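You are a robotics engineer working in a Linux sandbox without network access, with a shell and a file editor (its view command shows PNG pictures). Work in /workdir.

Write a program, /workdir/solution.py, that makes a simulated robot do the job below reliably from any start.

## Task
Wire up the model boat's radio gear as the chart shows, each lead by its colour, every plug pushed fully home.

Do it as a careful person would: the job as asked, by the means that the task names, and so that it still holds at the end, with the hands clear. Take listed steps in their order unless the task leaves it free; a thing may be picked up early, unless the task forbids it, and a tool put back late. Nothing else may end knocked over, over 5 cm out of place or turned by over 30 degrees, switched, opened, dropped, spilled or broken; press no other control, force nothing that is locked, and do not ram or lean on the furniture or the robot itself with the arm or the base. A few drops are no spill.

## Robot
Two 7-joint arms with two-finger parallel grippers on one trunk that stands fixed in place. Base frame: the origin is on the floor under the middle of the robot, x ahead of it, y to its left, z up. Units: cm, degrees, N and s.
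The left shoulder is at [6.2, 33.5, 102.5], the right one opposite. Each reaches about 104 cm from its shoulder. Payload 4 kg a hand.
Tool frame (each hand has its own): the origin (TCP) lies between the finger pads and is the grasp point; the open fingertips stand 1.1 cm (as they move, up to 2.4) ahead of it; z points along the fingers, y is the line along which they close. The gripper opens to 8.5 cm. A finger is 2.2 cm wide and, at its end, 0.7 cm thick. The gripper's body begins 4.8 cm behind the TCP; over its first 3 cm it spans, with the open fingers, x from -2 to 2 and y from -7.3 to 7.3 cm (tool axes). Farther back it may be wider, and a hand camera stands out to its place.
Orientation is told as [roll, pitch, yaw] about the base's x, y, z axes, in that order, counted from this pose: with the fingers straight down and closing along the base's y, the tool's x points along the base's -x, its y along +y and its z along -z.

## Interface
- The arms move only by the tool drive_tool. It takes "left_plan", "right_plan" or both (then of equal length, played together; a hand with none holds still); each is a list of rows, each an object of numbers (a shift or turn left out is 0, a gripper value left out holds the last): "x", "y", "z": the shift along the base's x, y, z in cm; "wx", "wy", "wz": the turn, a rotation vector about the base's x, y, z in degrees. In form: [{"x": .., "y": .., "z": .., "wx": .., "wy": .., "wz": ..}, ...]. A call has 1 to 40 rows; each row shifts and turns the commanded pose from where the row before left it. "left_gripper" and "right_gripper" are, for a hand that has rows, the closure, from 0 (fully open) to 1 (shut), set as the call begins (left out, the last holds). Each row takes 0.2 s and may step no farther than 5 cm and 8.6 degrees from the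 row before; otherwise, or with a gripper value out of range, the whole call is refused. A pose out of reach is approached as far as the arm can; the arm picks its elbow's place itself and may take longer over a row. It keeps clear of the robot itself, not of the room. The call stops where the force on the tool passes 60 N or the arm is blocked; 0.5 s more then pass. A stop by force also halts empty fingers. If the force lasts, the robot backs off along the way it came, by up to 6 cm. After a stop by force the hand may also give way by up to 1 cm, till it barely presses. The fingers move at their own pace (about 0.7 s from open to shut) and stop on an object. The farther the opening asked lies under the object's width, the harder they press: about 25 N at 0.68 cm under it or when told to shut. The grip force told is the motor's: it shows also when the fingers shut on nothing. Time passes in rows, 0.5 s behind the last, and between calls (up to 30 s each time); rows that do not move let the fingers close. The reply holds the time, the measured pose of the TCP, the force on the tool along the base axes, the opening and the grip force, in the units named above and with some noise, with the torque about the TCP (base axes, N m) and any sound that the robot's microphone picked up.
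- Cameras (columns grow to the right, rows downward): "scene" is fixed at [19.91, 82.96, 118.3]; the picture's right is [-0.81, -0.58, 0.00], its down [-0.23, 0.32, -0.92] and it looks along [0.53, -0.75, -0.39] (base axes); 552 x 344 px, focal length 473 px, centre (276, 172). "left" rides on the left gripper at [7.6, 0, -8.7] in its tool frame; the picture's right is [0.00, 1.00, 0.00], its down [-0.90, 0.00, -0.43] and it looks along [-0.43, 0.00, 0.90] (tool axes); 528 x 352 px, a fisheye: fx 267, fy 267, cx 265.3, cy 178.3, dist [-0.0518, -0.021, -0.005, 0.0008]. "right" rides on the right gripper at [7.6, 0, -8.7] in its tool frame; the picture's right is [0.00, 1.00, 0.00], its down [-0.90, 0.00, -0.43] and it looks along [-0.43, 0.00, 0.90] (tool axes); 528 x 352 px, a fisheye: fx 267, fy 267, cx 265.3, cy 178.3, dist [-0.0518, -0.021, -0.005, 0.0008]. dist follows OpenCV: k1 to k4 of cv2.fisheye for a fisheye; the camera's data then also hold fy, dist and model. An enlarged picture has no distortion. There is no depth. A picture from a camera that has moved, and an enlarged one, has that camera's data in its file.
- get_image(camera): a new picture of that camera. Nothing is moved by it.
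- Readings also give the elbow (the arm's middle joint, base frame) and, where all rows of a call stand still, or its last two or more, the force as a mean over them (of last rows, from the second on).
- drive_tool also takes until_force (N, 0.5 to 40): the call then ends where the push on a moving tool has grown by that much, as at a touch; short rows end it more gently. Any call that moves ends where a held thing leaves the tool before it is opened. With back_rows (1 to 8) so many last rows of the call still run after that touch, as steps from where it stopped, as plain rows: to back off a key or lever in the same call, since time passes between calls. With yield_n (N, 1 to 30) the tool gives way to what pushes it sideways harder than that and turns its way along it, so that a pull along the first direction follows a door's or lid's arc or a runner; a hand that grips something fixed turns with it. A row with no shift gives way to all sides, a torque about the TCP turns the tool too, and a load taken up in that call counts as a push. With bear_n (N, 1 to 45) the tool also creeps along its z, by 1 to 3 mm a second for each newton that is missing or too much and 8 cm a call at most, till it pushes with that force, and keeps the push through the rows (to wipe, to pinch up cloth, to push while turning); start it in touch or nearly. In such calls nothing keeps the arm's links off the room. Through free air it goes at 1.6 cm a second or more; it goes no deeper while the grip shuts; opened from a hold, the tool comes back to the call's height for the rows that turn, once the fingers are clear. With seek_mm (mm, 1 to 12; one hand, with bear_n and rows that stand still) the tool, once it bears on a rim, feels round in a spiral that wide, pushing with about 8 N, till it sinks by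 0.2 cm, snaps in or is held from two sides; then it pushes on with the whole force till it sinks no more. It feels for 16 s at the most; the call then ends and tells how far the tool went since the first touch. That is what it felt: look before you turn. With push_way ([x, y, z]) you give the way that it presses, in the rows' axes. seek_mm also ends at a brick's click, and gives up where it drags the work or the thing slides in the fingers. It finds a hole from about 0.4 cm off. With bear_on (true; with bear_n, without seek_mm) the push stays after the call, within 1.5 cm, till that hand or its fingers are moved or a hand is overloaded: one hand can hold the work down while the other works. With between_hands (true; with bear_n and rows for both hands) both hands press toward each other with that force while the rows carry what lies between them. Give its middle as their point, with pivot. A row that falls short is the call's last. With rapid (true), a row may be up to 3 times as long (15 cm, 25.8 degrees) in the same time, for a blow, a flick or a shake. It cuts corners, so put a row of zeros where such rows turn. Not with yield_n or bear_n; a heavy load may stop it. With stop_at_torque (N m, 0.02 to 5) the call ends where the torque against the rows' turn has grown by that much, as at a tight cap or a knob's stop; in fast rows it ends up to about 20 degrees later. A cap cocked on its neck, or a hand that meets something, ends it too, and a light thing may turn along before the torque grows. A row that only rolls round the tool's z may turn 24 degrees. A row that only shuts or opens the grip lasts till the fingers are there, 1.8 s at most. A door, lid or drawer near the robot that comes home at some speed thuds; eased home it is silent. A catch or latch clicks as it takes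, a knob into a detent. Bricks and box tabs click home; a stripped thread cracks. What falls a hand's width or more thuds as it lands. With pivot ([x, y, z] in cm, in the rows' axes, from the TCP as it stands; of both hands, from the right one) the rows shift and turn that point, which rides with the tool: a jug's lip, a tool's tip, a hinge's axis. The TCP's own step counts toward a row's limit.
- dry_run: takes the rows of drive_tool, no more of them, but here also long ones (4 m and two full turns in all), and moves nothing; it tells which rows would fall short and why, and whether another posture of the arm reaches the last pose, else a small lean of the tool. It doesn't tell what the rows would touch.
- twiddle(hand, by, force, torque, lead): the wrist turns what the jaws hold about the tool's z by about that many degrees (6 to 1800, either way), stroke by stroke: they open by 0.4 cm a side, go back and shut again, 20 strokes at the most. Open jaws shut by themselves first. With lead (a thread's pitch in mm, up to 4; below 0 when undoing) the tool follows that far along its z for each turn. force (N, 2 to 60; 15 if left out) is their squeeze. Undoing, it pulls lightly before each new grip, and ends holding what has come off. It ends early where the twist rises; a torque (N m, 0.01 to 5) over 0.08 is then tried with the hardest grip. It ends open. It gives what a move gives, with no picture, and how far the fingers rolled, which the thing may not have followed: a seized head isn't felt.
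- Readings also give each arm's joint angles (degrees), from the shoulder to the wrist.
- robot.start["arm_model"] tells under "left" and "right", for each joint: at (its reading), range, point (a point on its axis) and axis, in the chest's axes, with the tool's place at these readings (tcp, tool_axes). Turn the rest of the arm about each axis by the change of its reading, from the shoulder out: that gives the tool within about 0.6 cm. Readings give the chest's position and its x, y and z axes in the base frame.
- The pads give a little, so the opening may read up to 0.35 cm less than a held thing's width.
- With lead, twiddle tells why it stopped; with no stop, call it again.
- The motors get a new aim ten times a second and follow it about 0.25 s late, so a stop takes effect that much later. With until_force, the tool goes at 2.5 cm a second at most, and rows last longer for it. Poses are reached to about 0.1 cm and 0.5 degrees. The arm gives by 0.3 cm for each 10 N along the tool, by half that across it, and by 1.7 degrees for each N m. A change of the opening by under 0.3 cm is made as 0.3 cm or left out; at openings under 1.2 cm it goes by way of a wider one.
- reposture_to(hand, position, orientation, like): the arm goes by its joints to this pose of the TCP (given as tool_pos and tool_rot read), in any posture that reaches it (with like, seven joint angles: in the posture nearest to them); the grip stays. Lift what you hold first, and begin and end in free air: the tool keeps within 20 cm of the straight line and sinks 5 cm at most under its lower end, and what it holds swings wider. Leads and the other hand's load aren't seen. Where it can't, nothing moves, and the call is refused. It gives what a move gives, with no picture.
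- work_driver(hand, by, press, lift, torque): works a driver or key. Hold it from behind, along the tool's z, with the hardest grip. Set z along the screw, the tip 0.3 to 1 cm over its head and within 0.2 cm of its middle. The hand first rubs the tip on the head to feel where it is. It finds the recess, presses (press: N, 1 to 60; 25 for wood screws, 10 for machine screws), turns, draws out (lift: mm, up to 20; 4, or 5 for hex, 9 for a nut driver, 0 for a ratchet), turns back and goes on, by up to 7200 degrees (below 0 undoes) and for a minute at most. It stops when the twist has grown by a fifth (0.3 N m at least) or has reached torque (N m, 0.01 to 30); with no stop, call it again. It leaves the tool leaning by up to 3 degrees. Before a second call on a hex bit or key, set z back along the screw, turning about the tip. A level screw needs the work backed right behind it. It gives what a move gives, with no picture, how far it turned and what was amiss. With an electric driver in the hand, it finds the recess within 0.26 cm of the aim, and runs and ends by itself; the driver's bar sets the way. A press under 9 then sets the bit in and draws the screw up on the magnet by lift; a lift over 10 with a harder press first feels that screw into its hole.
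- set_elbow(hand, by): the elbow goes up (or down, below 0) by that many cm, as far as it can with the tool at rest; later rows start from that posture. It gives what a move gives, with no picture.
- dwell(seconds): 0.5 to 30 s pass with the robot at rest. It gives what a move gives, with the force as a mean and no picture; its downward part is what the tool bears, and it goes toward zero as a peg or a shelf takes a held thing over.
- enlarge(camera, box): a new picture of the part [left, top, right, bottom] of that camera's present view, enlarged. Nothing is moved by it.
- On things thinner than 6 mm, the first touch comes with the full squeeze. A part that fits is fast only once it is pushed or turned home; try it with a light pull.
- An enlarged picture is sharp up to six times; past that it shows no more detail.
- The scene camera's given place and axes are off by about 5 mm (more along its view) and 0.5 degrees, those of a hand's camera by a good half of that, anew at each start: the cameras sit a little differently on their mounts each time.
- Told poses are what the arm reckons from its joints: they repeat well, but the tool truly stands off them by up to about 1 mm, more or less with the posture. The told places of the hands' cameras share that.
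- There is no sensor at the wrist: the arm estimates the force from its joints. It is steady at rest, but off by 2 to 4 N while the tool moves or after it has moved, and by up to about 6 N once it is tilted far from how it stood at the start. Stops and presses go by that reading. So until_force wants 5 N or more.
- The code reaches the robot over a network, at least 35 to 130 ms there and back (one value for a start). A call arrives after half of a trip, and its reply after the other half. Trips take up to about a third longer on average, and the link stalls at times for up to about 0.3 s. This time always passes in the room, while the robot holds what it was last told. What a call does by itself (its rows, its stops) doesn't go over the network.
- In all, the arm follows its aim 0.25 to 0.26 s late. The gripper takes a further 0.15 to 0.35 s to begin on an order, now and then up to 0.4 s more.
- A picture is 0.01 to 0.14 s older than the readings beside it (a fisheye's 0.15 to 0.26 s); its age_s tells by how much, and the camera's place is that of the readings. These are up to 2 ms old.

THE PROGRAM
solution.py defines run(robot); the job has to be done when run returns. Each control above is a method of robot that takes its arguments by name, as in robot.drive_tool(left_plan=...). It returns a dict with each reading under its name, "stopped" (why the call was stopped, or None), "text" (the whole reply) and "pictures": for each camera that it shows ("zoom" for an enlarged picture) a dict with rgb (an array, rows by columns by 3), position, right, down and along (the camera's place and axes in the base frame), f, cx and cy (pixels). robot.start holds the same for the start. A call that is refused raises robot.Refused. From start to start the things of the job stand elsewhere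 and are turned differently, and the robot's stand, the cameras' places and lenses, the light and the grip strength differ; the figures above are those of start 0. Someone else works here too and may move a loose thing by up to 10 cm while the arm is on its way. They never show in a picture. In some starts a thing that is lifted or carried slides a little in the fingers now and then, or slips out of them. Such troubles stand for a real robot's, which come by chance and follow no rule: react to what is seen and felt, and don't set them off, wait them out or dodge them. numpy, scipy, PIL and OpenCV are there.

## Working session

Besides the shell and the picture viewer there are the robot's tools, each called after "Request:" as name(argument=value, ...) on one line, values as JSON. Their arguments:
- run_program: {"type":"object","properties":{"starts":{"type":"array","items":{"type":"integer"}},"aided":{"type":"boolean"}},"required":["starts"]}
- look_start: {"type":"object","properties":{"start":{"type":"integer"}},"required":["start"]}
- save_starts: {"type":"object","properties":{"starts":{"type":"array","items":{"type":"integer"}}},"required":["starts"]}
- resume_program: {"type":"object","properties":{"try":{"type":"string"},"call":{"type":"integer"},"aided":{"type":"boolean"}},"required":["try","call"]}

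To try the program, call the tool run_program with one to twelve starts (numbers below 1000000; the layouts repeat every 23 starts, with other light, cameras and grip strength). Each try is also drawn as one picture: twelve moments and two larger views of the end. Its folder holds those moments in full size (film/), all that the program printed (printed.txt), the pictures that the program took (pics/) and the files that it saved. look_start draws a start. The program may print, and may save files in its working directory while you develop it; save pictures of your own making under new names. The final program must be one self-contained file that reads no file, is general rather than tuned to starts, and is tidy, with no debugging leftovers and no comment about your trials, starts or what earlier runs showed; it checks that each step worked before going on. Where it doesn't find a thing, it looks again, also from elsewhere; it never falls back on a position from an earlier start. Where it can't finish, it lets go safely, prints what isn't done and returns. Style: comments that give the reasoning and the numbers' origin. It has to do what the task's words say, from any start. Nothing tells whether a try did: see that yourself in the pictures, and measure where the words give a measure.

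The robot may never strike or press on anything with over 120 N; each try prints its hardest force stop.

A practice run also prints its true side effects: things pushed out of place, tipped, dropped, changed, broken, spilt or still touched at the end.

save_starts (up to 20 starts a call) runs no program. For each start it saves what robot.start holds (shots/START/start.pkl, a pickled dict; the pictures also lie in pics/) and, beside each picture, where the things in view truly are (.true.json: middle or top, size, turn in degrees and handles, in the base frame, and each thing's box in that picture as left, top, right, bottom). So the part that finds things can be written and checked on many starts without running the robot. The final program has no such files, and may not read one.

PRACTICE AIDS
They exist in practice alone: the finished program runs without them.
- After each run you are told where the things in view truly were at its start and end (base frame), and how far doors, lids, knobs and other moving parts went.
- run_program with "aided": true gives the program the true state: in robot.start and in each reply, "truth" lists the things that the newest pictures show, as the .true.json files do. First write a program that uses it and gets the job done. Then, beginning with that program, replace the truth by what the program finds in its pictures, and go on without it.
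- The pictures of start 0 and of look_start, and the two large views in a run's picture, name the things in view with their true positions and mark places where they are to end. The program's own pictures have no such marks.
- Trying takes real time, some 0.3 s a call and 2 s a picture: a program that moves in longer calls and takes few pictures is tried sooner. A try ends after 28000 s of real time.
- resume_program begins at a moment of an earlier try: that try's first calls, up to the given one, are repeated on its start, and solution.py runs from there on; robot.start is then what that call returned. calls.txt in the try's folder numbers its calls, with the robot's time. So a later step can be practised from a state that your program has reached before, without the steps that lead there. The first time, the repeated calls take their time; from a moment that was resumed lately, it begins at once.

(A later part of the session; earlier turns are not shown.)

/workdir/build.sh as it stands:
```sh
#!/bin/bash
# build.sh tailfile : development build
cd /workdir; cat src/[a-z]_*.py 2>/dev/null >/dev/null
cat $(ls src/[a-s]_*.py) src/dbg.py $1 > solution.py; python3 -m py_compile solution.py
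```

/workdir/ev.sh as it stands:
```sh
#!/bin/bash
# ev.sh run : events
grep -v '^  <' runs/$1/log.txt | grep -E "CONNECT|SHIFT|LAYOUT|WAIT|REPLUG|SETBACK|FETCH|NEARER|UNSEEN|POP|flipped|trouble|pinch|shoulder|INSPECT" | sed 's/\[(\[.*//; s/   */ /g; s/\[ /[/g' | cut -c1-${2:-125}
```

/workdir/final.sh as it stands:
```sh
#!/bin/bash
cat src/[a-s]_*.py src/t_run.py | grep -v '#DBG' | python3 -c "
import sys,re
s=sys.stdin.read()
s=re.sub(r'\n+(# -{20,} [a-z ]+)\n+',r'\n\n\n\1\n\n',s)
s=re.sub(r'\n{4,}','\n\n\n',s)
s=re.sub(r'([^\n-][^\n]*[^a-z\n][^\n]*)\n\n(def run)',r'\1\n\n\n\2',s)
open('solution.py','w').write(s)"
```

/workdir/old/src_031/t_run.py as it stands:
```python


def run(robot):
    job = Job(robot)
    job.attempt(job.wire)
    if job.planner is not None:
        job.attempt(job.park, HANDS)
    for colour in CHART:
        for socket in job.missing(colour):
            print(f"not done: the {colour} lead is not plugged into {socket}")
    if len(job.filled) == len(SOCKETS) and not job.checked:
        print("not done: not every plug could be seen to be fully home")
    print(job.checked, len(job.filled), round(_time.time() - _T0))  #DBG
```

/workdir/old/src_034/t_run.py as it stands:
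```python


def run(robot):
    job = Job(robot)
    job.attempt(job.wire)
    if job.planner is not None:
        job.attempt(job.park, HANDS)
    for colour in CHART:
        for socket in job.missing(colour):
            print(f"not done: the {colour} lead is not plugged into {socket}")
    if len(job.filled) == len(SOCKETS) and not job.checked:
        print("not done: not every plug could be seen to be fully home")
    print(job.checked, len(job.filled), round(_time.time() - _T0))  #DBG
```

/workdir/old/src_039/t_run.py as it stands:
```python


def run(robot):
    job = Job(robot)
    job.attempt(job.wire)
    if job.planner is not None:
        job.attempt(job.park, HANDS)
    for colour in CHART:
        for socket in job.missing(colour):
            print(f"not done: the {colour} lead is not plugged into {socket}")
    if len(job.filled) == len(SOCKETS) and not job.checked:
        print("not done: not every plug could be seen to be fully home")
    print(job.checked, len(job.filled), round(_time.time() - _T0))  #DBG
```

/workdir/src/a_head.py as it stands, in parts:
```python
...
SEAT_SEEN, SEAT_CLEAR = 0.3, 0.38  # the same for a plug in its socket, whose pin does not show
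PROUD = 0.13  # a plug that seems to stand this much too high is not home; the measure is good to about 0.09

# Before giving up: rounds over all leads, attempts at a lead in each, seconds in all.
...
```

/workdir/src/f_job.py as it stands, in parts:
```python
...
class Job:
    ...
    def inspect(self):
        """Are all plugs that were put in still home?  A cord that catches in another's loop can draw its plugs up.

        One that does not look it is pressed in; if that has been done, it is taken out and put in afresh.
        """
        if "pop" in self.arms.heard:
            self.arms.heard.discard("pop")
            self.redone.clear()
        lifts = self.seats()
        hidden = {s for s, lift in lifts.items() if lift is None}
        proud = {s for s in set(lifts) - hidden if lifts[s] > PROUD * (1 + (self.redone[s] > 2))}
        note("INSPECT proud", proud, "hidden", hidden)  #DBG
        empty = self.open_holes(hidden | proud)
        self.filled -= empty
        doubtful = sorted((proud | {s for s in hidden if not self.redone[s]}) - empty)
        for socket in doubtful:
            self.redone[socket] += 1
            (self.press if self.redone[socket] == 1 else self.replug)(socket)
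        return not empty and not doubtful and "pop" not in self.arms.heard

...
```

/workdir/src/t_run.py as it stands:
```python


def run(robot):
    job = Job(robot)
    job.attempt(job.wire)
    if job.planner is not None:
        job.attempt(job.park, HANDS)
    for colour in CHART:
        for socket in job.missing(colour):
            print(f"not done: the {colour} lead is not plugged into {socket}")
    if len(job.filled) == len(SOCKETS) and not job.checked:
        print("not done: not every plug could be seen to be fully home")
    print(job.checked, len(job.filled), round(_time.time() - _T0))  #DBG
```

```bash
cd /workdir && grep -n "#DBG" src/f_job.py | cut -c1-230; ./ev.sh 041_start137; grep -n "snap" runs/041_start137/log.txt | cut -c1-200
```

```text
35:            note("SETBACK", setback)  #DBG
47:        note("ORDER", order)  #DBG
55:                        note("POP")  #DBG
84:        keep("cal", dict(board=self.board.pose, mounts=arms.mounts, tables=arms.tables))  #DBG
85:        note("tables", arms.tables)  #DBG
140:            if found: note("  ", colour, *[f"{p.score:.2f}{(p.pose - [0, 0, board.table, 0, 0]).round(1)}" for p in found[:3]])  #DBG
148:        keep("look", dict(hand=self.hand, spot=spot, half=half, error=error))  #DBG
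228:            note("WAIT", colour)  #DBG
254:            note("  option", hand, plug.pose, hold and (hold.tilt, hold.at), round(cost, 1), "clutter", round(crossed, 2))  #DBG
284:        note("CONNECT", colour, socket, hand, plug.pose, hold.tilt, truth_of(colour))  #DBG
328:                note("  wall", board.to_board(tip), round(yaw), lean)  #DBG
372:        if behind: note("  behind", round(behind, 1))  #DBG
385:        note("  close", round(seen.score, 2), seen.pose - plug.pose)  #DBG
398:        note("  touch", round(above, 2))  #DBG
424:            note("  hold", round(score, 2), hold.at, round(hold.tilt, 1), "=>", seen.at, round(seen.tilt, 1), truth_hold(colour, shots[-1][0]))  #DBG
425:            keep("hold", dict(colour=colour, hand=hand, at=hold.at, tilt=hold.tilt, pose=shots[-1][0]))  #DBG
450:            note("  flipped", arms.joints(hand))  #DBG
475:        note("  swivel", round(pushed, 2), round(still_to_go(), 2), arms.force(hand) - rest)  #DBG
495:        note("  hold", round(score, 2), hold.at, round(hold.tilt, 1), "=>", seen.at, round(seen.tilt, 1), truth_hold(colour, arms.pose(hand)))  #DBG
499:        note("  hole", None if hole is None else hole - top, "low", round(low, 2), hold.at, "F", arms.force(hand))  #DBG
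515:        note("  first", hold.tip(colour, arms.pose(hand)) - hole, truth_hold(colour, arms.pose(hand)))  #DBG
518:            note("  seek", hold.tip(colour, arms.pose(hand)) - hole, round(arms.pose(hand)[2] + hold.tilt, 1), arms.heard, truth_hold(colour, arms.pose(hand)))  #DBG
541:        note("  push", arms.heard, hold.tip(colour, arms.pose(hand)) - min((self.board.socket(s) for s in SOCKETS), key=lambda p: np.linalg.norm(p - pose[0])), round(arms.pose(hand)[2] + hold.tilt, 1))  #DBG
575:            note("  shown", dict(shown))  #DBG
577:        note("INSPECT", found)  #DBG
599:                if len(looks) > 1: note("  looks", socket, np.round(looks, 2).tolist())  #DBG
601:            note("  seats", hand, {s: (round(float(a), 2), round(float(b), 2)) for s, (a, b) in seen.items()})  #DBG
620:        note("INSPECT proud", proud, "hidden", hidden)  #DBG
654:        note("PRESS", socket)  #DBG
677:        note("REPLUG", socket)  #DBG
697:        note("LAYOUT", socket, laid.pose)  #DBG
741:            note("  trouble:", __import__("sys").exc_info()[1])  #DBG
754:        note("SHIFT", plug.colour, hand, plug.pose, hold.tilt, "to", laid.pose)  #DBG
766:        note("FETCH", plug.colour, plug.pose, len(path))  #DBG
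800:        note("  pinch", hand, piece.pose, hold.tilt, hold.at, "to", laid.pose)  #DBG
[62] SHIFT white right [73.43 -7.99 74.71 1.8 0. ] -15 to [78.38 -5. 74.71 1.8 0. ]
[82] CONNECT white RECEIVER LIGHT right [73.64 -13.53 74.71 2.5 0. ] 0 []
[130] CONNECT white MAST LIGHT IN right [77.52 -4.61 74.71 246.05 0. ] 14 []
[167] CONNECT blue CONTROLLER MOTOR left [73.58 9.42 74.71 32.83 0. ] 0 []
[216] CONNECT blue MOTOR IN left [76.07 4.36 74.71 98.05 0. ] 14 []
[258] SHIFT red left [69.93 18.05 74.93 260.08 10.19] -15 to [79.39 16.54 74.71 290.08 0. ]
[287] CONNECT red FUSE IN left [75.2 17.38 74.71 264.63 0. ] 10 []
[344] INSPECT {'BATTERY OUT'}
[350] LAYOUT FUSE IN [77.39 17.55 74.71 147.5 0. ]
[399] FETCH red [71.75 14.63 74.71 128.91 0. ] 10
[405] pinch left [70.75 20.07 76.36 33.21 0. ] 0 [-0.72 0. 0.8 ] to [76.39 16.05 74.71 142.22 0. ]
[420] CONNECT red BATTERY OUT left [73.55 19.29 74.71 183.73 0. ] 14 []
[459] CONNECT yellow RECEIVER SPEED right [73.22 -16. 74.71 -3.83 0. ] 0 []
[507] CONNECT yellow CONTROLLER SIGNAL right [76.05 -16.96 74.71 116.63 0. ] 14 []
[543] CONNECT green RECEIVER RUDDER right [75.01 -33.13 74.71 339.11 0. ] 0 []
[591] CONNECT green SERVO IN right [74.43 -24.24 74.71 103.86 0. ] 10 []
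[628] CONNECT orange FUSE OUT left [77.85 34.21 74.71 334.5 0. ] 0 []
[677] CONNECT orange CONTROLLER POWER left [78.2 37.64 74.71 236.8 0. ] 14 []
[739] INSPECT proud set() hidden set()
[739] INSPECT set()
131:  <120> 213.4 drive r n=6 [58.98, -15.46, 79.75] [-0.5, 80.0, -169.0] F [-0.1, -0.3, 13.3] g 1.3 35.9 J [36, 76, 11, 133, -19, -103, -20] el 112  ['heard: snap']
132:[120]   push {'snap'} [ 0.04  0.11 -1.48] 89.5
173:  <156> 278.8 drive r n=6 [58.83, -30.56, 80.09] [-0.9, 76.5, 162.9] F [-1.5, 0.9, 17.6] g 1.3 36.2 J [28, 71, 4, 134, -39, -93, -20] el 115  ['heard: snap']
174:[156]   push {'snap'} [-0.   -0.1  -1.49] 90.0
232:  <206> 363.4 drive l n=6 [58.96, 13.14, 80.04] [-0.9, 79.3, 167.2] F [0.9, 1.1, 15.4] g 1.3 35.9 J [28, 74, -2, 131, -17, -104, -5] el 114  ['heard: snap']
233:[206]   push {'snap'} [-0.07 -0.12 -1.05] 89.6
273:  <242> 424.8 drive l n=6 [58.92, 1.68, 80.41] [1.0, 76.3, 161.1] F [0.1, 2.0, 16.8] g 1.3 36.4 J [31, 68, -10, 124, -17, -90, 5] el 117  ['heard: snap']
274:[242]   push {'snap'} [ 0.05 -0.1  -1.04] 90.0
353:  <312> 549.0 drive l n=6 [58.94, 27.39, 79.82] [2.7, 80.8, -165.2] F [-0.8, 0.1, 16.2] g 1.3 36.2 J [24, 76, -3, 131, -38, -105, -15] el 112  ['heard: snap']
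354:[312]   push {'snap'} [ 0.04 -0.16 -1.06] 89.7
427:  <389> 707.3 drive l n=6 [58.81, 27.35, 80.3] [0.8, 80.7, -167.0] F [1.3, -0.8, 14.5] g 1.3 36.0 J [26, 75, -1, 132, -39, -103, -17] el 113  ['heard: snap']
428:[389]   push {'snap'} [ 0.06 -0.16 -1.04] 89.9
491:  <448> 821.9 drive l n=6 [58.93, 35.86, 80.38] [-0.5, 77.1, 159.0] F [2.2, -1.1, 14.5] g 1.3 35.4 J [-47, 75, -22, 130, 48, -72, 33] el 113  ['heard: snap']
492:[448]   push {'snap'} [-0.03 -0.26 -1.08] 89.6
550:  <497> 902.5 drive r n=6 [59.05, -6.78, 79.78] [0.2, 81.0, -164.0] F [-4.8, -0.6, 16.7] g 1.3 35.6 J [38, 73, 2, 126, -22, -98, -9] el 114  ['heard: snap']
551:[497]   push {'snap'} [-0.03  0.1  -1.47] 89.3
591:  <533> 965.7 drive r n=6 [58.88, 7.68, 80.12] [-1.8, 76.6, -157.8] F [-3.2, 0.6, 15.3] g 1.3 35.6 J [50, 67, 3, 114, -24, -76, -4] el 118  ['heard: snap']
592:[533]   push {'snap'} [-0.1  -0.03 -1.48] 89.9
647:  <581> 1046.2 drive r n=6 [58.98, -11.06, 79.77] [-0.5, 80.3, -168.6] F [-3.2, -0.9, 14.2] g 1.3 35.9 J [31, 74, -2, 129, -21, -103, -6] el 113  ['heard: snap']
648:[581]   push {'snap'} [-0.02  0.12 -1.47] 89.4
687:  <617> 1109.6 drive r n=6 [58.81, -22.37, 80.31] [-1.7, 79.7, 174.1] F [-1.6, -1.1, 14.4] g 1.3 35.2 J [25, 75, -4, 133, -32, -106, -11] el 113  ['heard: snap']
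688:[617]   push {'snap'} [ 0.01  0.01 -1.51] 89.5
745:  <667> 1191.7 drive l n=6 [59.02, 23.12, 80.09] [1.6, 78.0, -170.2] F [-1.9, 1.2, 18.1] g 1.3 35.7 J [27, 72, -4, 131, -37, -100, -12] el 114  ['heard: snap']
746:[667]   push {'snap'} [ 0.04 -0.19 -1.06] 89.8
785:  <703> 1253.8 drive l n=6 [58.8, 17.31, 79.79] [1.1, 78.1, 177.1] F [2.3, -0.5, 15.2] g 1.3 35.6 J [26, 74, -5, 132, -24, -104, -6] el 114  ['heard: snap']
786:[703]   push {'snap'} [-0.01 -0.14 -1.05] 89.5
```

```bash
cd /workdir && cp old/solution_042.py solution.py && python3 - <<'E'
import glob,re,numpy as np
allv=[]
for d in sorted(glob.glob('runs/04[01]_start*')+glob.glob('runs/03[5-8]_start*')):
    try: L=[l for l in open(d+'/log.txt') if '  seats ' in l]
    except FileNotFoundError: continue
    if len(L)<2: continue
    row=[]
    for l in L[-2:]:
        o=eval(l[l.index('{'):])
        us=np.median([0]+[a for a,b in o.values() if b>0.3])
        for s,(a,b) in o.items():
            allv.append(a-us)
            if a-us>0.055: row.append(f"{s}:{a-us:+.2f}({b})")
    print(d[5:],' '.join(row))
allv=np.array(allv); print(len(allv),[(t,int((allv>t).sum())) for t in (0.05,0.07,0.08,0.1,0.13)])
E
```

```text
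037_start1006 MOTOR IN:+0.06(0.53) RECEIVER SPEED:+0.09(0.52) RECEIVER LIGHT:+0.06(0.53)
037_start1016 
037_start104 
038_start100 CONTROLLER MOTOR:+0.06(0.6)
038_start101 
038_start103 RECEIVER RUDDER:+0.06(0.48) CONTROLLER SIGNAL:+0.09(0.47) FUSE OUT:+0.06(0.43)
038_start109 RECEIVER SPEED:+0.06(0.64)
040_start124 
040_start125 
040_start126 CONTROLLER MOTOR:+0.07(0.68) MAST LIGHT IN:+0.06(0.57)
040_start127 
040_start128 
040_start129 RECEIVER SPEED:+0.06(0.53)
040_start130 MOTOR IN:+0.06(0.57)
040_start131 RECEIVER SPEED:+0.06(0.61) FUSE IN:+0.09(0.4) CONTROLLER MOTOR:+0.06(0.53)
040_start132 
040_start133 CONTROLLER POWER:+0.06(0.54) CONTROLLER MOTOR:+0.06(0.6) MOTOR IN:+0.06(0.54) RECEIVER SPEED:+0.09(0.56)
040_start134 FUSE IN:+0.06(0.44)
040_start135 
041_start136 
041_start137 CONTROLLER MOTOR:+0.12(0.62) MOTOR IN:+0.09(0.46)
041_start138 RECEIVER SPEED:+0.09(0.57) SERVO IN:+0.06(0.5)
041_start139 
041_start140 
041_start141 
041_start142 MOTOR IN:+0.06(0.56)
041_start143 
041_start144 
041_start145 
041_start146 FUSE IN:+0.06(0.48)
041_start147 FUSE IN:+0.06(0.43)
372 [(0.05, 27), (0.07, 8), (0.08, 7), (0.1, 1), (0.13, 0)]
```

```bash
cd /workdir && rm -rf old/src_042 && cp -r src old/src_042 && python3 - <<'E'
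import re
p='src/a_head.py'; s=open(p).read()
old="PROUD = 0.13  # a plug that seems to stand this much too high is not home; the measure is good to about 0.09\n"
new=("# How much too high a plug may seem to stand, by how often it has been seen to.  The measure is good to about 0.09:\n"
     "# a press does no harm, so a doubt is enough for that, but not for taking the plug out.\n"
     "PROUD = (0.075, 0.13, 0.13, 0.26)\n")
assert s.count(old)==1; open(p,'w').write(s.replace(old,new))
p='src/f_job.py'; s=open(p).read()
old="lifts[s] > PROUD * (1 + (self.redone[s] > 2))}"
assert s.count(old)==1; open(p,'w').write(s.replace(old,"lifts[s] > PROUD[min(self.redone[s], len(PROUD) - 1)]}"))
E
./final.sh; python3 lint.py; diff solution.py old/solution_042.py
```

```text
unused global _
unused global run
1923 lines; over 130: 4 over 140: 0 132
63,65c63
< # How much too high a plug may seem to stand, by how often it has been seen to.  The measure is good to about 0.09:
< # a press does no harm, so a doubt is enough for that, but not for taking the plug out.
< PROUD = (0.075, 0.13, 0.13, 0.26)
---
> PROUD = 0.13  # a plug that seems to stand this much too high is not home; the measure is good to about 0.09
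1686c1684
<         proud = {s for s in set(lifts) - hidden if lifts[s] > PROUD[min(self.redone[s], len(PROUD) - 1)]}
---
>         proud = {s for s in set(lifts) - hidden if lifts[s] > PROUD * (1 + (self.redone[s] > 2))}
```

Request:
run_program(starts=[160,161,162,163,164,165,166,167,168,169,170,171])

```text
start 160: the program ran to its end; ended at 1259 s after 688 calls; force stops 0; side effects: none; picture: runs/044_start160/film.png
truly, at the start (base frame, cm): red lead middle [81.9, 15.9, 74.3]; red plug middle [76.1, 23.2, 74.7], turned -124.0 degrees; red plug middle [72.9, 18.7, 74.7], turned -125.0 degrees; orange lead middle [87.0, 32.6, 74.2]; orange plug middle [80.1, 39.0, 74.6], turned -116.0 degrees; orange plug middle [77.7, 34.0, 74.6], turned -116.0 degrees; blue lead middle [82.5, 11.9, 74.3]; blue plug middle [73.4, 9.1, 74.6], turned -57.0 degrees; blue plug middle [76.7, 4.6, 74.6], turned -57.0 degrees; yellow lead middle [88.8, -18.0, 75.6]; yellow plug middle [81.8, -11.4, 74.6], turned -108.0 degrees; yellow plug middle [80.0, -16.7, 74.6], turned -109.0 degrees; green lead middle [84.2, -33.9, 74.2]; green plug middle [76.6, -28.1, 74.6], turned -111.0 degrees; green plug middle [74.7, -33.3, 74.6], turned -111.0 degrees; white lead middle [82.4, -10.6, 74.2]
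truly, at the end (base frame, cm): red lead middle [63.6, 34.8, 81.9]; red plug middle [60.8, 27.8, 79.1], turned -98.0 degrees; red plug middle [60.8, 35.2, 79.5], turned -56.0 degrees; orange lead middle [63.2, 16.6, 81.8]; orange plug middle [60.8, 17.2, 79.1], turned -146.0 degrees; orange plug middle [60.8, 23.4, 79.1], turned -84.0 degrees; blue lead middle [66.2, 7.3, 82.1]; blue plug middle [60.8, 12.8, 79.1], turned -95.0 degrees; blue plug middle [60.8, 1.0, 79.5], turned -73.0 degrees; yellow lead middle [57.2, 3.4, 81.8]; yellow plug middle [60.8, -6.4, 78.7], turned 93.0 degrees; yellow plug middle [60.8, 8.4, 78.9], turned -57.0 degrees; green lead middle [61.3, -17.0, 87.4]; green plug middle [60.8, -22.6, 79.3], turned 123.0 degrees; green plug middle [60.8, -10.8, 78.7], turned -87.0 degrees; white lead middle [65.0, -22.7, 82.5]
setback: something is in the fingers' way

start 161: the program ran to its end; ended at 1162 s after 645 calls; force stops 0; side effects: none; picture: runs/044_start161/film.png
truly, at the start (base frame, cm): red lead middle [84.5, 35.9, 74.2]; red plug middle [75.3, 37.2, 74.6], turned -81.0 degrees; red plug middle [76.2, 31.7, 74.6], turned -81.0 degrees; orange lead middle [81.6, 45.1, 74.2]; orange plug middle [72.5, 47.4, 74.6], turned -87.0 degrees; orange plug middle [72.8, 41.8, 74.6], turned -87.0 degrees; blue lead middle [85.1, 23.4, 74.2]; blue plug middle [76.0, 26.9, 74.6], turned -75.0 degrees; blue plug middle [77.4, 21.6, 74.6], turned -75.0 degrees; yellow lead middle [87.5, -5.6, 74.2]; yellow plug middle [79.5, -2.0, 74.6], turned -63.0 degrees; yellow plug middle [82.0, -6.9, 74.6], turned -63.0 degrees; green lead middle [82.8, -16.4, 74.2]; green plug middle [73.2, -16.1, 74.6], turned -75.0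 degrees; green plug middle [74.7, -21.4, 74.6], turned -75.0 degrees; white lead middle [84.9, 12.0, 74.2]
truly, at the end (base frame, cm): red lead middle [66.3, 41.9, 82.8]; red plug middle [60.8, 45.2, 79.5], turned -87.0 degrees; red plug middle [60.8, 37.8, 79.1], turned -65.0 degrees; orange lead middle [64.5, 27.9, 82.0]; orange plug middle [60.8, 27.2, 79.1], turned -129.0 degrees; orange plug middle [60.8, 33.4, 79.1], turned -74.0 degrees; blue lead middle [65.2, 14.7, 84.0]; blue plug middle [60.8, 22.8, 79.1], turned -129.0 degrees; blue plug middle [60.8, 11.0, 79.5], turned -106.0 degrees; yellow lead middle [57.5, 13.5, 80.9]; yellow plug middle [60.8, 18.4, 78.9], turned 138.0 degrees; yellow plug middle [60.8, 3.6, 78.7], turned -82.0 degrees; green lead middle [63.9, -4.8, 80.2]; green plug middle [60.8, -12.6, 79.3], turned -68.0 degrees; green plug middle [60.8, -0.8, 78.7], turned -10.0 degrees; white lead middle [61.7, -15.7, 80.6]

start 162: the program ran to its end; ended at 1334 s after 748 calls; force stops 0; side effects: none; picture: runs/044_start162/film.png
truly, at the start (base frame, cm): red lead middle [86.1, 18.4, 74.2]; red plug middle [79.5, 20.8, 74.6], turned -118.0 degrees; red plug middle [76.9, 15.9, 74.6], turned -118.0 degrees; orange lead middle [82.5, 40.0, 74.2]; orange plug middle [73.3, 38.0, 74.6], turned -61.0 degrees; orange plug middle [76.0, 33.2, 74.6], turned -61.0 degrees; blue lead middle [81.5, 7.2, 74.2]; blue plug middle [73.0, 11.1, 74.6], turned -98.0 degrees; blue plug middle [72.2, 5.7, 74.6], turned -98.0 degrees; yellow lead middle [88.0, -17.6, 74.2]; yellow plug middle [82.0, -13.2, 74.6], turned -115.0 degrees; yellow plug middle [79.6, -18.2, 74.6], turned -115.0 degrees; green lead middle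 [81.4, -29.1, 74.2]; green plug middle [72.3, -32.0, 74.6], turned -55.0 degrees; green plug middle [75.4, -36.6, 74.6], turned -55.0 degrees; white lead middle [86.9, -2.9, 74.2]
truly, at the end (base frame, cm): red lead middle [63.1, 33.1, 81.4]; red plug middle [60.8, 35.2, 79.5], turned 105.0 degrees; red plug middle [60.8, 27.8, 79.1], turned -90.0 degrees; orange lead middle [57.9, 17.0, 82.1]; orange plug middle [60.8, 23.4, 79.1], turned -73.0 degrees; orange plug middle [60.8, 17.2, 79.1], turned 18.0 degrees; blue lead middle [64.9, 6.0, 80.6]; blue plug middle [60.8, 12.8, 79.1], turned -96.0 degrees; blue plug middle [60.8, 1.0, 79.5], turned 42.0 degrees; yellow lead middle [57.6, 3.0, 81.7]; yellow plug middle [60.8, 8.4, 78.9], turned 117.0 degrees; yellow plug middle [60.8, -6.4, 78.7], turned -87.0 degrees; green lead middle [64.0, -14.8, 80.4]; green plug middle [60.8, -22.6, 79.3], turned -95.0 degrees; green plug middle [60.8, -10.8, 78.7], turned -24.0 degrees; white lead middle [65.2, -22.9, 82.5]

start 163: the program ran to its end; ended at 1449 s after 795 calls; force stops 0; side effects: none; picture: runs/044_start163/film.png
truly, at the start (base frame, cm): red lead middle [86.1, 14.7, 74.2]; red plug middle [76.9, 13.2, 74.6], turned -63.0 degrees; red plug middle [79.4, 8.2, 74.6], turned -63.0 degrees; orange lead middle [81.0, 22.3, 74.2]; orange plug middle [72.1, 25.3, 74.6], turned -92.0 degrees; orange plug middle [71.9, 19.8, 74.6], turned -92.0 degrees; blue lead middle [80.4, -6.0, 74.2]; blue plug middle [73.2, 0.0, 74.6], turned -113.0 degrees; blue plug middle [71.0, -5.1, 74.6], turned -113.0 degrees; yellow lead middle [91.3, -31.7, 75.3]; yellow plug middle [85.4, -23.8, 74.6], turned -118.0 degrees; yellow plug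 middle [82.9, -28.6, 74.6], turned -118.0 degrees; green lead middle [81.6, -34.6, 74.2]; green plug middle [72.7, -31.0, 74.6], turned -95.0 degrees; green plug middle [72.2, -36.5, 74.6], turned -96.0 degrees; white lead middle [84.8, -10.0, 74.3]
truly, at the end (base frame, cm): red lead middle [63.1, 25.2, 81.5]; red plug middle [60.8, 17.8, 79.1], turned -88.0 degrees; red plug middle [60.8, 25.2, 79.5], turned -31.0 degrees; orange lead middle [62.7, 6.3, 81.3]; orange plug middle [60.8, 7.2, 79.1], turned -159.0 degrees; orange plug middle [60.8, 13.4, 79.1], turned -106.0 degrees; blue lead middle [64.0, -4.1, 79.8]; blue plug middle [60.8, 2.8, 79.1], turned -99.0 degrees; blue plug middle [60.9, -9.0, 79.5], turned -14.0 degrees; yellow lead middle [63.9, -8.0, 80.4]; yellow plug middle [60.8, -1.6, 78.9], turned -155.0 degrees; yellow plug middle [60.8, -16.4, 78.7], turned -95.0 degrees; green lead middle [63.9, -26.0, 80.9]; green plug middle [60.8, -32.6, 79.3], turned -59.0 degrees; green plug middle [60.8, -20.8, 78.7], turned -41.0 degrees; white lead middle [64.8, -32.6, 83.6]

start 164: the program ran to its end; ended at 1289 s after 700 calls; force stops 0; side effects: none; picture: runs/044_start164/film.png
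truly, at the start (base frame, cm): red lead middle [87.3, 19.4, 74.3]; red plug middle [79.0, 20.9, 74.6], turned -81.0 degrees; red plug middle [79.8, 15.4, 74.6], turned -81.0 degrees; orange lead middle [86.4, 29.2, 74.2]; orange plug middle [80.8, 36.7, 74.6], turned -126.0 degrees; orange plug middle [77.5, 32.2, 74.6], turned -126.0 degrees; blue lead middle [82.3, 5.8, 74.2]; blue plug middle [74.5, 11.0, 74.6], turned -106.0 degrees; blue plug middle [72.9, 5.7, 74.6], turned -106.0 degrees; yellow lead middle [82.2, -12.3, 74.2]; yellow plug middle [72.7, -13.9, 74.6], turned -64.0 degrees; yellow plug middle [75.2, -18.9, 74.6], turned -64.0 degrees; green lead middle [81.5, -25.1, 74.2]; green plug middle [72.0, -23.5, 74.6], turned -83.0 degrees; green plug middle [72.7, -29.0, 74.6], turned -83.0 degrees; white lead middle [81.3, -2.7, 74.2]
truly, at the end (base frame, cm): red lead middle [63.0, 34.0, 83.1]; red plug middle [60.8, 27.8, 79.1], turned -73.0 degrees; red plug middle [60.8, 35.2, 79.5], turned -84.0 degrees; orange lead middle [63.6, 16.8, 82.4]; orange plug middle [60.8, 17.2, 79.1], turned -144.0 degrees; orange plug middle [60.8, 23.4, 79.1], turned -87.0 degrees; blue lead middle [62.5, 9.6, 80.9]; blue plug middle [60.8, 12.8, 79.1], turned -97.0 degrees; blue plug middle [60.8, 1.0, 79.5], turned -56.0 degrees; yellow lead middle [61.9, 3.7, 81.0]; yellow plug middle [60.8, -6.4, 78.7], turned -68.0 degrees; yellow plug middle [60.8, 8.4, 78.9], turned -7.0 degrees; green lead middle [64.0, -14.8, 80.3]; green plug middle [60.8, -22.6, 79.3], turned -83.0 degrees; green plug middle [60.8, -10.8, 78.7], turned -23.0 degrees; white lead middle [65.0, -23.0, 82.8]

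start 165: the program ran to its end; ended at 1386 s after 768 calls; force stops 0; side effects: none; picture: runs/044_start165/film.png
truly, at the start (base frame, cm): red lead middle [86.4, 25.3, 74.2]; red plug middle [78.3, 25.3, 74.6], turned -86.0 degrees; red plug middle [78.7, 19.8, 74.6], turned -86.0 degrees; orange lead middle [81.0, 36.0, 74.2]; orange plug middle [74.6, 42.8, 74.6], turned -120.0 degrees; orange plug middle [71.9, 38.0, 74.6], turned -120.0 degrees; blue lead middle [86.3, 13.5, 74.2]; blue plug middle [78.3, 16.1, 74.6], turned -97.0 degrees; blue plug middle [77.7, 10.6, 74.6], turned -97.0 degrees; yellow lead middle [80.7, -15.2, 74.2]; yellow plug middle [72.5, -10.2, 74.6], turned -104.0 degrees; yellow plug middle [71.2, -15.6, 74.6], turned -105.0 degrees; green lead middle [90.6, -21.5, 74.2]; green plug middle [81.1, -22.4, 74.6], turned -67.0 degrees; green plug middle [83.3, -27.5, 74.6], turned -67.0 degrees; white lead middle [81.1, -0.2, 74.2]
truly, at the end (base frame, cm): red lead middle [62.4, 40.2, 82.0]; red plug middle [60.8, 32.8, 79.1], turned -105.0 degrees; red plug middle [60.7, 40.2, 79.5], turned -55.0 degrees; orange lead middle [63.9, 22.0, 82.0]; orange plug middle [60.8, 22.2, 79.1], turned -133.0 degrees; orange plug middle [60.8, 28.4, 79.1], turned -81.0 degrees; blue lead middle [65.2, 11.3, 82.0]; blue plug middle [60.8, 17.8, 79.1], turned -105.0 degrees; blue plug middle [60.8, 6.0, 79.5], turned -109.0 degrees; yellow lead middle [64.0, 7.9, 81.1]; yellow plug middle [60.8, -1.4, 78.7], turned -68.0 degrees; yellow plug middle [60.8, 13.4, 78.9], turned -11.0 degrees; green lead middle [64.6, -11.3, 80.1]; green plug middle [60.8, -5.8, 78.7], turned 163.0 degrees; green plug middle [60.8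, -17.6, 79.3], turned -83.0 degrees; white lead middle [65.1, -18.0, 83.0]

start 166: the program ran to its end; ended at 1119 s after 641 calls; force stops 0; side effects: none; picture: runs/044_start166/film.png
truly, at the start (base frame, cm): red lead middle [82.4, 23.7, 74.2]; red plug middle [73.1, 22.6, 74.6], turned -66.0 degrees; red plug middle [75.3, 17.5, 74.6], turned -66.0 degrees; orange lead middle [84.4, 29.1, 74.4]; orange plug middle [76.4, 34.0, 74.6], turned -104.0 degrees; orange plug middle [75.1, 28.6, 74.6], turned -104.0 degrees; blue lead middle [84.1, 7.6, 74.2]; blue plug middle [74.7, 6.7, 74.6], turned -67.0 degrees; blue plug middle [76.9, 1.6, 74.6], turned -67.0 degrees; yellow lead middle [90.3, -21.7, 74.2]; yellow plug middle [86.5, -17.2, 74.6], turned -98.0 degrees; yellow plug middle [85.8, -22.7, 74.6], turned -98.0 degrees; green lead middle [82.7, -42.8, 74.2]; green plug middle [76.0, -36.0, 74.6], turned -118.0 degrees; green plug middle [73.3, -40.9, 74.6], turned -118.0 degrees; white lead middle [85.7, -10.4, 74.2]
truly, at the end (base frame, cm): red lead middle [65.9, 28.1, 83.0]; red plug middle [60.8, 30.2, 79.5], turned -68.0 degrees; red plug middle [60.8, 22.8, 79.1], turned -25.0 degrees; orange lead middle [62.9, 11.4, 81.7]; orange plug middle [60.8, 12.2, 79.1], turned -154.0 degrees; orange plug middle [60.8, 18.4, 79.1], turned -88.0 degrees; blue lead middle [64.6, -0.2, 81.0]; blue plug middle [60.8, 7.8, 79.1], turned -92.0 degrees; blue plug middle [60.8, -4.0, 79.5], turned 85.0 degrees; yellow lead middle [62.8, -2.4, 82.1]; yellow plug middle [60.8, 3.4, 78.9], turned -90.0 degrees; yellow plug middle [60.8, -11.4, 78.7], turned -90.0 degrees; green lead middle [56.8, -22.2, 81.4]; green plug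 middle [60.8, -27.6, 79.3], turned 90.0 degrees; green plug middle [60.8, -15.8, 78.7], turned -84.0 degrees; white lead middle [63.8, -27.2, 84.6]

start 167: the program ran to its end; ended at 1325 s after 742 calls; force stops 0; side effects: none; picture: runs/044_start167/film.png
truly, at the start (base frame, cm): red lead middle [82.6, 17.3, 74.4]; red plug middle [73.3, 16.1, 74.6], turned -66.0 degrees; red plug middle [75.6, 11.0, 74.6], turned -65.0 degrees; orange lead middle [80.4, 24.5, 74.2]; orange plug middle [73.6, 30.9, 74.6], turned -116.0 degrees; orange plug middle [71.2, 25.9, 74.6], turned -116.0 degrees; blue lead middle [86.5, -1.8, 74.2]; blue plug middle [77.9, -0.6, 74.6], turned -81.0 degrees; blue plug middle [78.8, -6.1, 74.6], turned -81.0 degrees; yellow lead middle [91.4, -15.0, 77.5]; yellow plug middle [83.5, -15.8, 74.6], turned -72.0 degrees; yellow plug middle [85.2, -21.1, 74.6], turned -72.0 degrees; green lead middle [84.9, -31.2, 74.2]; green plug middle [75.8, -28.1, 74.6], turned -92.0 degrees; green plug middle [75.7, -33.7, 74.6], turned -92.0 degrees; white lead middle [80.5, -18.7, 74.2]
truly, at the end (base frame, cm): red lead middle [66.1, 22.6, 82.8]; red plug middle [60.8, 25.2, 79.5], turned -75.0 degrees; red plug middle [60.8, 17.8, 79.1], turned -36.0 degrees; orange lead middle [58.0, 7.2, 81.1]; orange plug middle [60.8, 13.4, 79.1], turned -95.0 degrees; orange plug middle [60.8, 7.2, 79.1], turned 13.0 degrees; blue lead middle [65.6, -4.3, 81.6]; blue plug middle [60.8, 2.8, 79.1], turned -108.0 degrees; blue plug middle [60.8, -9.0, 79.5], turned -78.0 degrees; yellow lead middle [64.4, -7.4, 81.0]; yellow plug middle [60.8, -1.6, 78.9], turned -104.0 degrees; yellow plug middle [60.8, -16.4, 78.7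], turned -72.0 degrees; green lead middle [65.7, -26.0, 82.0]; green plug middle [60.8, -20.8, 78.7], turned -82.0 degrees; green plug middle [60.8, -32.6, 79.3], turned -25.0 degrees; white lead middle [65.1, -31.5, 84.1]

start 168: the program ran to its end; ended at 1264 s after 738 calls; force stops 0; side effects: none; picture: runs/044_start168/film.png
truly, at the start (base frame, cm): red lead middle [86.1, 31.3, 74.2]; red plug middle [77.7, 31.0, 74.6], turned -56.0 degrees; red plug middle [80.8, 26.5, 74.6], turned -56.0 degrees; orange lead middle [82.6, 44.2, 74.2]; orange plug middle [73.3, 43.1, 74.6], turned -66.0 degrees; orange plug middle [75.5, 38.0, 74.6], turned -66.0 degrees; blue lead middle [85.4, 17.7, 74.2]; blue plug middle [77.9, 19.4, 74.6], turned -102.0 degrees; blue plug middle [76.8, 14.0, 74.6], turned -102.0 degrees; yellow lead middle [80.3, -15.0, 74.2]; yellow plug middle [73.7, -8.1, 74.6], turned -119.0 degrees; yellow plug middle [71.0, -13.0, 74.6], turned -119.0 degrees; green lead middle [79.9, -29.6, 74.2]; green plug middle [74.3, -21.8, 74.6], turned -128.0 degrees; green plug middle [71.0, -26.2, 74.6], turned -128.0 degrees; white lead middle [87.0, 3.9, 74.2]
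truly, at the end (base frame, cm): red lead middle [61.6, 43.5, 84.8]; red plug middle [60.8, 37.8, 79.1], turned -102.0 degrees; red plug middle [60.8, 45.2, 79.5], turned 152.0 degrees; orange lead middle [65.3, 28.7, 83.4]; orange plug middle [60.8, 27.2, 79.1], turned -73.0 degrees; orange plug middle [60.8, 33.4, 79.1], turned 51.0 degrees; blue lead middle [64.6, 20.1, 82.6]; blue plug middle [60.8, 22.8, 79.1], turned -77.0 degrees; blue plug middle [60.8, 11.0, 79.5], turned -62.0 degrees; yellow lead middle [64.0, 11.7, 82.0]; yellow plug middle [60.8, 3.6, 78.7], turned -66.0 degrees; yellow plug middle [60.8, 18.4, 78.9], turned 30.0 degrees; green lead middle [57.6, -4.8, 80.5]; green plug middle [60.8, -0.8, 78.7], turned 156.0 degrees; green plug middle [60.8, -12.6, 79.3], turned -79.0 degrees; white lead middle [57.0, -14.6, 82.3]

start 169: the program ran to its end; ended at 1231 s after 692 calls; force stops 0; side effects: none; picture: runs/044_start169/film.png
truly, at the start (base frame, cm): red lead middle [84.4, 28.0, 74.3]; red plug middle [76.7, 28.2, 74.6], turned -86.0 degrees; red plug middle [77.1, 22.8, 74.6], turned -85.0 degrees; orange lead middle [84.9, 30.8, 74.3]; orange plug middle [79.0, 38.0, 74.6], turned -123.0 degrees; orange plug middle [75.9, 33.3, 74.7], turned -123.0 degrees; blue lead middle [85.2, 13.8, 74.2]; blue plug middle [78.6, 17.5, 74.6], turned -119.0 degrees; blue plug middle [75.9, 12.6, 74.6], turned -119.0 degrees; yellow lead middle [91.4, -4.8, 78.2]; yellow plug middle [84.8, 0.1, 74.6], turned -101.0 degrees; yellow plug middle [83.8, -5.3, 74.6], turned -101.0 degrees; green lead middle [84.1, -20.3, 74.2]; green plug middle [74.6, -20.6, 74.6], turned -72.0 degrees; green plug middle [76.3,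 -25.9, 74.6], turned -72.0 degrees; white lead middle [84.4, -5.4, 74.2]
truly, at the end (base frame, cm): red lead middle [62.1, 40.1, 81.3]; red plug middle [60.8, 32.8, 79.1], turned -68.0 degrees; red plug middle [60.8, 40.2, 79.5], turned -52.0 degrees; orange lead middle [64.9, 26.8, 82.4]; orange plug middle [60.8, 22.2, 79.1], turned 137.0 degrees; orange plug middle [60.8, 28.4, 79.1], turned -84.0 degrees; blue lead middle [65.6, 12.9, 84.9]; blue plug middle [60.9, 17.8, 79.2], turned -99.0 degrees; blue plug middle [60.8, 6.0, 79.5], turned -111.0 degrees; yellow lead middle [64.6, 5.7, 80.5]; yellow plug middle [60.8, 13.4, 78.9], turned -167.0 degrees; yellow plug middle [60.8, -1.4, 78.7], turned -47.0 degrees; green lead middle [64.0, -9.8, 80.5]; green plug middle [60.8, -17.6, 79.3], turned -76.0 degrees; green plug middle [60.8, -5.8, 78.7], turned -15.0 degrees; white lead middle [61.2, -18.8, 81.0]

start 170: the program ran to its end; ended at 1480 s after 797 calls; force stops 0; side effects: none; picture: runs/044_start170/film.png
truly, at the start (base frame, cm): red lead middle [83.9, 14.0, 74.2]; red plug middle [74.9, 16.6, 74.6], turned -89.0 degrees; red plug middle [75.0, 11.0, 74.6], turned -89.0 degrees; orange lead middle [82.6, 27.9, 74.2]; orange plug middle [74.3, 32.1, 74.6], turned -99.0 degrees; orange plug middle [73.4, 26.7, 74.6], turned -100.0 degrees; blue lead middle [81.1, 0.7, 74.2]; blue plug middle [73.2, 5.8, 74.6], turned -106.0 degrees; blue plug middle [71.7, 0.4, 74.6], turned -106.0 degrees; yellow lead middle [81.4, -24.1, 74.2]; yellow plug middle [73.1, -19.5, 74.6], turned -102.0 degrees; yellow plug middle [71.9, -24.9, 74.6], turned -102.0 degrees; green lead middle [85.9, -41.4, 74.2]; green plug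 middle [79.1, -34.6, 74.6], turned -118.0 degrees; green plug middle [76.5, -39.5, 74.6], turned -118.0 degrees; white lead middle [83.0, -15.2, 74.2]
truly, at the end (base frame, cm): red lead middle [62.7, 30.3, 81.5]; red plug middle [60.8, 22.8, 79.1], turned -89.0 degrees; red plug middle [60.8, 30.2, 79.5], turned -22.0 degrees; orange lead middle [63.5, 11.7, 82.1]; orange plug middle [60.9, 12.2, 79.1], turned -149.0 degrees; orange plug middle [60.8, 18.4, 79.1], turned -93.0 degrees; blue lead middle [65.0, 2.3, 79.9]; blue plug middle [60.8, 7.8, 79.1], turned -101.0 degrees; blue plug middle [60.8, -4.0, 79.5], turned -58.0 degrees; yellow lead middle [63.9, -2.0, 80.8]; yellow plug middle [60.8, -11.4, 78.7], turned -87.0 degrees; yellow plug middle [60.8, 3.4, 78.9], turned -18.0 degrees; green lead middle [57.6, -19.8, 80.5]; green plug middle [60.8, -15.8, 78.7], turned 158.0 degrees; green plug middle [60.8, -27.6, 79.3], turned -110.0 degrees; white lead middle [63.6, -28.7, 81.4]

start 171: the program ran to its end; ended at 1701 s after 904 calls; force stops 0; side effects: none; picture: runs/044_start171/film.png
truly, at the start (base frame, cm): red lead middle [84.8, 30.8, 74.2]; red plug middle [75.5, 31.5, 74.6], turned -77.0 degrees; red plug middle [76.8, 26.1, 74.6], turned -77.0 degrees; orange lead middle [81.5, 41.3, 74.2]; orange plug middle [72.2, 41.4, 74.6], turned -74.0 degrees; orange plug middle [73.7, 36.1, 74.6], turned -74.0 degrees; blue lead middle [81.0, 16.3, 74.2]; blue plug middle [71.6, 15.8, 74.6], turned -70.0 degrees; blue plug middle [73.6, 10.6, 74.6], turned -70.0 degrees; yellow lead middle [89.3, -13.5, 74.2]; yellow plug middle [83.0, -11.2, 74.6], turned -98.0 degrees; yellow plug middle [82.3, -16.7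, 74.6], turned -98.0 degrees; green lead middle [80.5, -29.3, 74.2]; green plug middle [73.8, -22.4, 74.6], turned -118.0 degrees; green plug middle [71.1, -27.3, 74.6], turned -119.0 degrees; white lead middle [87.0, 0.2, 74.2]
truly, at the end (base frame, cm): red lead middle [66.2, 36.9, 82.7]; red plug middle [60.8, 40.2, 79.5], turned -91.0 degrees; red plug middle [60.8, 32.8, 79.1], turned -69.0 degrees; orange lead middle [66.1, 26.4, 82.8]; orange plug middle [60.8, 28.4, 79.1], turned -83.0 degrees; orange plug middle [60.8, 22.2, 79.1], turned -31.0 degrees; blue lead middle [62.1, 8.4, 81.1]; blue plug middle [60.8, 6.0, 79.5], turned -156.0 degrees; blue plug middle [60.8, 17.8, 79.1], turned -115.0 degrees; yellow lead middle [58.4, 9.1, 81.1]; yellow plug middle [60.8, 13.4, 78.9], turned 38.0 degrees; yellow plug middle [60.8, -1.4, 78.7], turned -89.0 degrees; green lead middle [57.6, -9.9, 79.9]; green plug middle [60.8, -5.8, 78.7], turned 159.0 degrees; green plug middle [60.8, -17.6, 79.3], turned -88.0 degrees; white lead middle [60.1, -17.9, 85.9]
setback: the white plug does not go into RECEIVER LIGHT
```

```bash
cd /workdir && python3 v/ends.py 044 160,161,162,163,164,165,166,167,168,169,170,171 white 200 6; for s in 160 161 162 163 164 165 166 167 168 169 170 171; do echo "$s: $(cat runs/044_start$s/printed.txt)"; done
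```

```text
start160 +0.00 +0.03 +0.00 +0.00 +0.03 +0.00 +0.03 +0.00 -0.03 +0.03 -0.03 +0.00
start161 -0.03 -0.03 +0.00 +0.03 +0.00 -0.03 +0.03 +0.03 -0.03 +0.03 +0.00 +0.00
start162 -0.01 +0.01 -0.01 -0.01 +0.01 +0.01 +0.04 -0.03 -0.03 +0.00 +0.00 +0.00
start163 -0.03 +0.03 +0.00 +0.00 +0.03 +0.00 +0.00 +0.03 +0.00 +0.03 -0.03 +0.00
start164 -0.03 +0.00 -0.03 +0.00 +0.03 +0.00 +0.00 -0.04 -0.01 +0.01 +0.01 -0.01
start165 -0.01 -0.01 +0.01 -0.01 +0.01 +0.01 +0.04 -0.03 +0.00 +0.03 +0.00 +0.00
start166 -0.03 +0.00 +0.00 +0.03 -0.03 +0.00 -0.06 +0.03 +0.00 +0.00 -0.06 +0.00
start167 +0.01 +0.01 -0.01 -0.01 +0.01 +0.00 -0.03 +0.03 +0.00 +0.03 -0.03 -0.03
start168 -0.06 -0.06 -0.06 +0.00 +0.00 +0.00 +0.00 +0.09 +0.00 +0.00 -0.03 -0.03
start169 +0.00 +0.00 -0.03 -0.03 +0.03 +0.00 +0.03 +0.04 -0.04 +0.07 -0.07 -0.04
start170 +0.00 +0.00 +0.00 +0.03 +0.00 +0.00 +0.00 -0.03 +0.00 +0.03 -0.03 -0.06
start171 +0.00 -0.03 +0.00 +0.00 +0.03 +0.03 +0.03 -0.01 -0.04 +0.01 -0.01 +0.01
160: setback: something is in the fingers' way
161: 
162: 
163: 
164: 
165: 
166: 
167: 
168: 
169: 
170: 
171: setback: the white plug does not go into RECEIVER LIGHT
```

View /workdir/v/a.png

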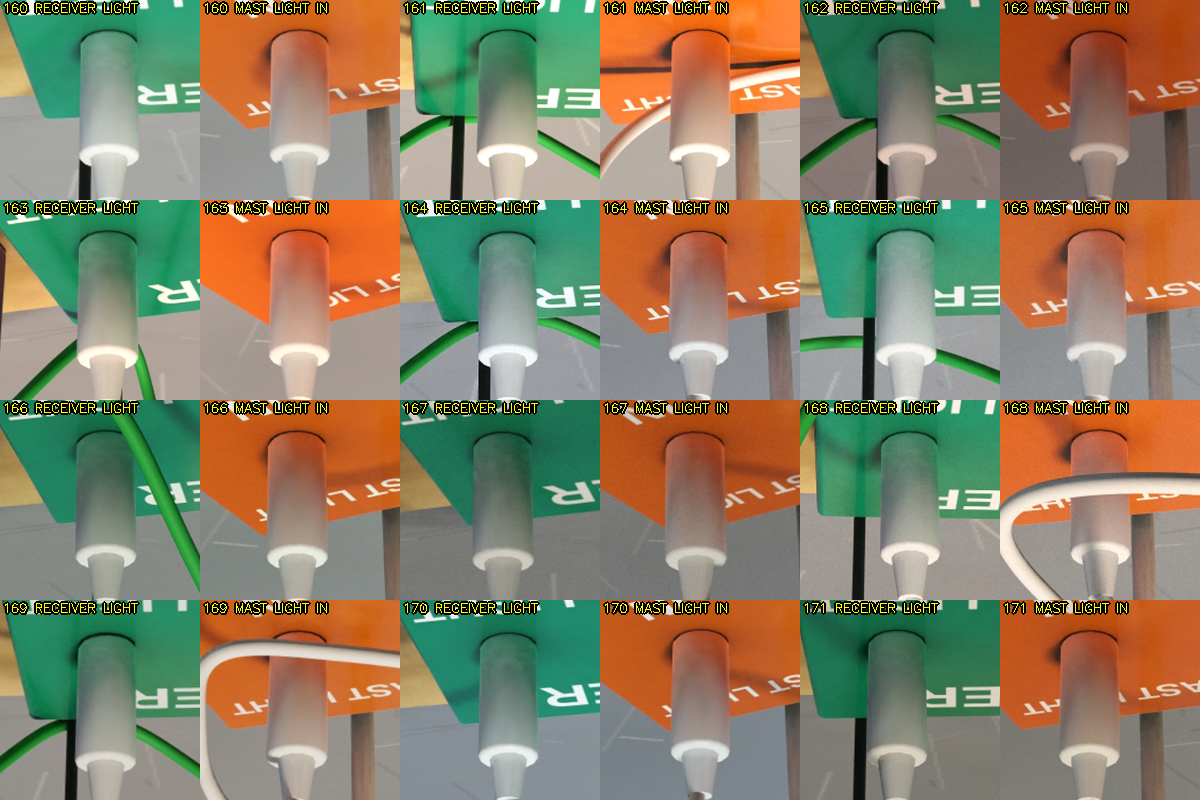

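```bash
cd /workdir && cp solution.py old/solution_044.py && ./build.sh src/t_run.py && echo built
```

```text
built
```

Request:
run_program(starts=[171,148])

```text
start 171: the program ran to its end; ended at 1554 s after 852 calls; force stops 0; side effects: none; picture: runs/045_start171/film.png
truly, at the start (base frame, cm): red lead middle [84.8, 30.8, 74.2]; red plug middle [75.5, 31.5, 74.6], turned -77.0 degrees; red plug middle [76.8, 26.1, 74.6], turned -77.0 degrees; orange lead middle [81.5, 41.3, 74.2]; orange plug middle [72.2, 41.4, 74.6], turned -74.0 degrees; orange plug middle [73.7, 36.1, 74.6], turned -74.0 degrees; blue lead middle [81.0, 16.3, 74.2]; blue plug middle [71.6, 15.8, 74.6], turned -70.0 degrees; blue plug middle [73.6, 10.6, 74.6], turned -70.0 degrees; yellow lead middle [89.3, -13.5, 74.2]; yellow plug middle [83.0, -11.2, 74.6], turned -98.0 degrees; yellow plug middle [82.3, -16.7, 74.6], turned -98.0 degrees; green lead middle [80.5, -29.3, 74.2]; green plug middle [73.8, -22.4, 74.6], turned -118.0 degrees; green plug middle [71.1, -27.3, 74.6], turned -119.0 degrees; white lead middle [87.0, 0.2, 74.2]
truly, at the end (base frame, cm): red lead middle [66.3, 36.8, 82.6]; red plug middle [60.8, 40.2, 79.5], turned -95.0 degrees; red plug middle [60.8, 32.8, 79.1], turned -73.0 degrees; orange lead middle [64.3, 22.5, 81.7]; orange plug middle [60.9, 22.2, 79.1], turned -136.0 degrees; orange plug middle [60.8, 28.4, 79.1], turned -69.0 degrees; blue lead middle [62.0, 8.3, 81.0]; blue plug middle [60.8, 6.0, 79.5], turned -155.0 degrees; blue plug middle [60.8, 17.8, 79.1], turned -104.0 degrees; yellow lead middle [64.2, 7.6, 82.2]; yellow plug middle [60.8, 13.4, 78.9], turned -128.0 degrees; yellow plug middle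 [60.8, -1.4, 78.7], turned -87.0 degrees; green lead middle [64.0, -10.0, 80.3]; green plug middle [60.8, -17.6, 79.3], turned -91.0 degrees; green plug middle [60.8, -5.8, 78.7], turned -12.0 degrees; white lead middle [65.0, -16.8, 83.0]
setback: the yellow plug does not go into CONTROLLER SIGNAL
setback: the fingers did not close on the barrel
True 12 1167

start 148: the program ran to its end; ended at 1214 s after 700 calls; force stops 0; side effects: none; picture: runs/045_start148/film.png
truly, at the start (base frame, cm): red lead middle [84.8, 30.8, 74.2]; red plug middle [75.5, 31.5, 74.6], turned -77.0 degrees; red plug middle [76.8, 26.1, 74.6], turned -77.0 degrees; orange lead middle [81.5, 41.3, 74.2]; orange plug middle [72.2, 41.4, 74.6], turned -74.0 degrees; orange plug middle [73.7, 36.1, 74.6], turned -74.0 degrees; blue lead middle [81.0, 16.3, 74.2]; blue plug middle [71.6, 15.8, 74.6], turned -70.0 degrees; blue plug middle [73.6, 10.6, 74.6], turned -70.0 degrees; yellow lead middle [89.3, -13.5, 74.2]; yellow plug middle [83.0, -11.2, 74.6], turned -98.0 degrees; yellow plug middle [82.3, -16.7, 74.6], turned -98.0 degrees; green lead middle [80.5, -29.3, 74.2]; green plug middle [73.8, -22.4, 74.6], turned -118.0 degrees; green plug middle [71.1, -27.3, 74.6], turned -119.0 degrees; white lead middle [87.0, 0.2, 74.2]
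truly, at the end (base frame, cm): red lead middle [66.0, 37.0, 83.1]; red plug middle [60.8, 40.2, 79.5], turned -97.0 degrees; red plug middle [60.8, 32.8, 79.1], turned -21.0 degrees; orange lead middle [64.4, 22.9, 81.9]; orange plug middle [60.8, 22.2, 79.1], turned -134.0 degrees; orange plug middle [60.8, 28.4, 79.1], turned -70.0 degrees; blue lead middle [65.8, 13.1, 83.6]; blue plug middle [60.8, 17.8, 79.1], turned -88.0 degrees; blue plug middle [60.8, 6.0, 79.5], turned -51.0 degrees; yellow lead middle [57.7, 8.0, 82.7]; yellow plug middle [60.8, 13.4, 78.9], turned 68.0 degrees; yellow plug middle [60.8, -1.4, 78.7], turned -85.0 degrees; green lead middle [63.6, -10.7, 79.3]; green plug middle [60.8, -17.6, 79.3], turned -93.0 degrees; green plug middle [60.8, -5.8, 78.7], turned -19.0 degrees; white lead middle [64.4, -17.6, 84.0]
True 12 940
```

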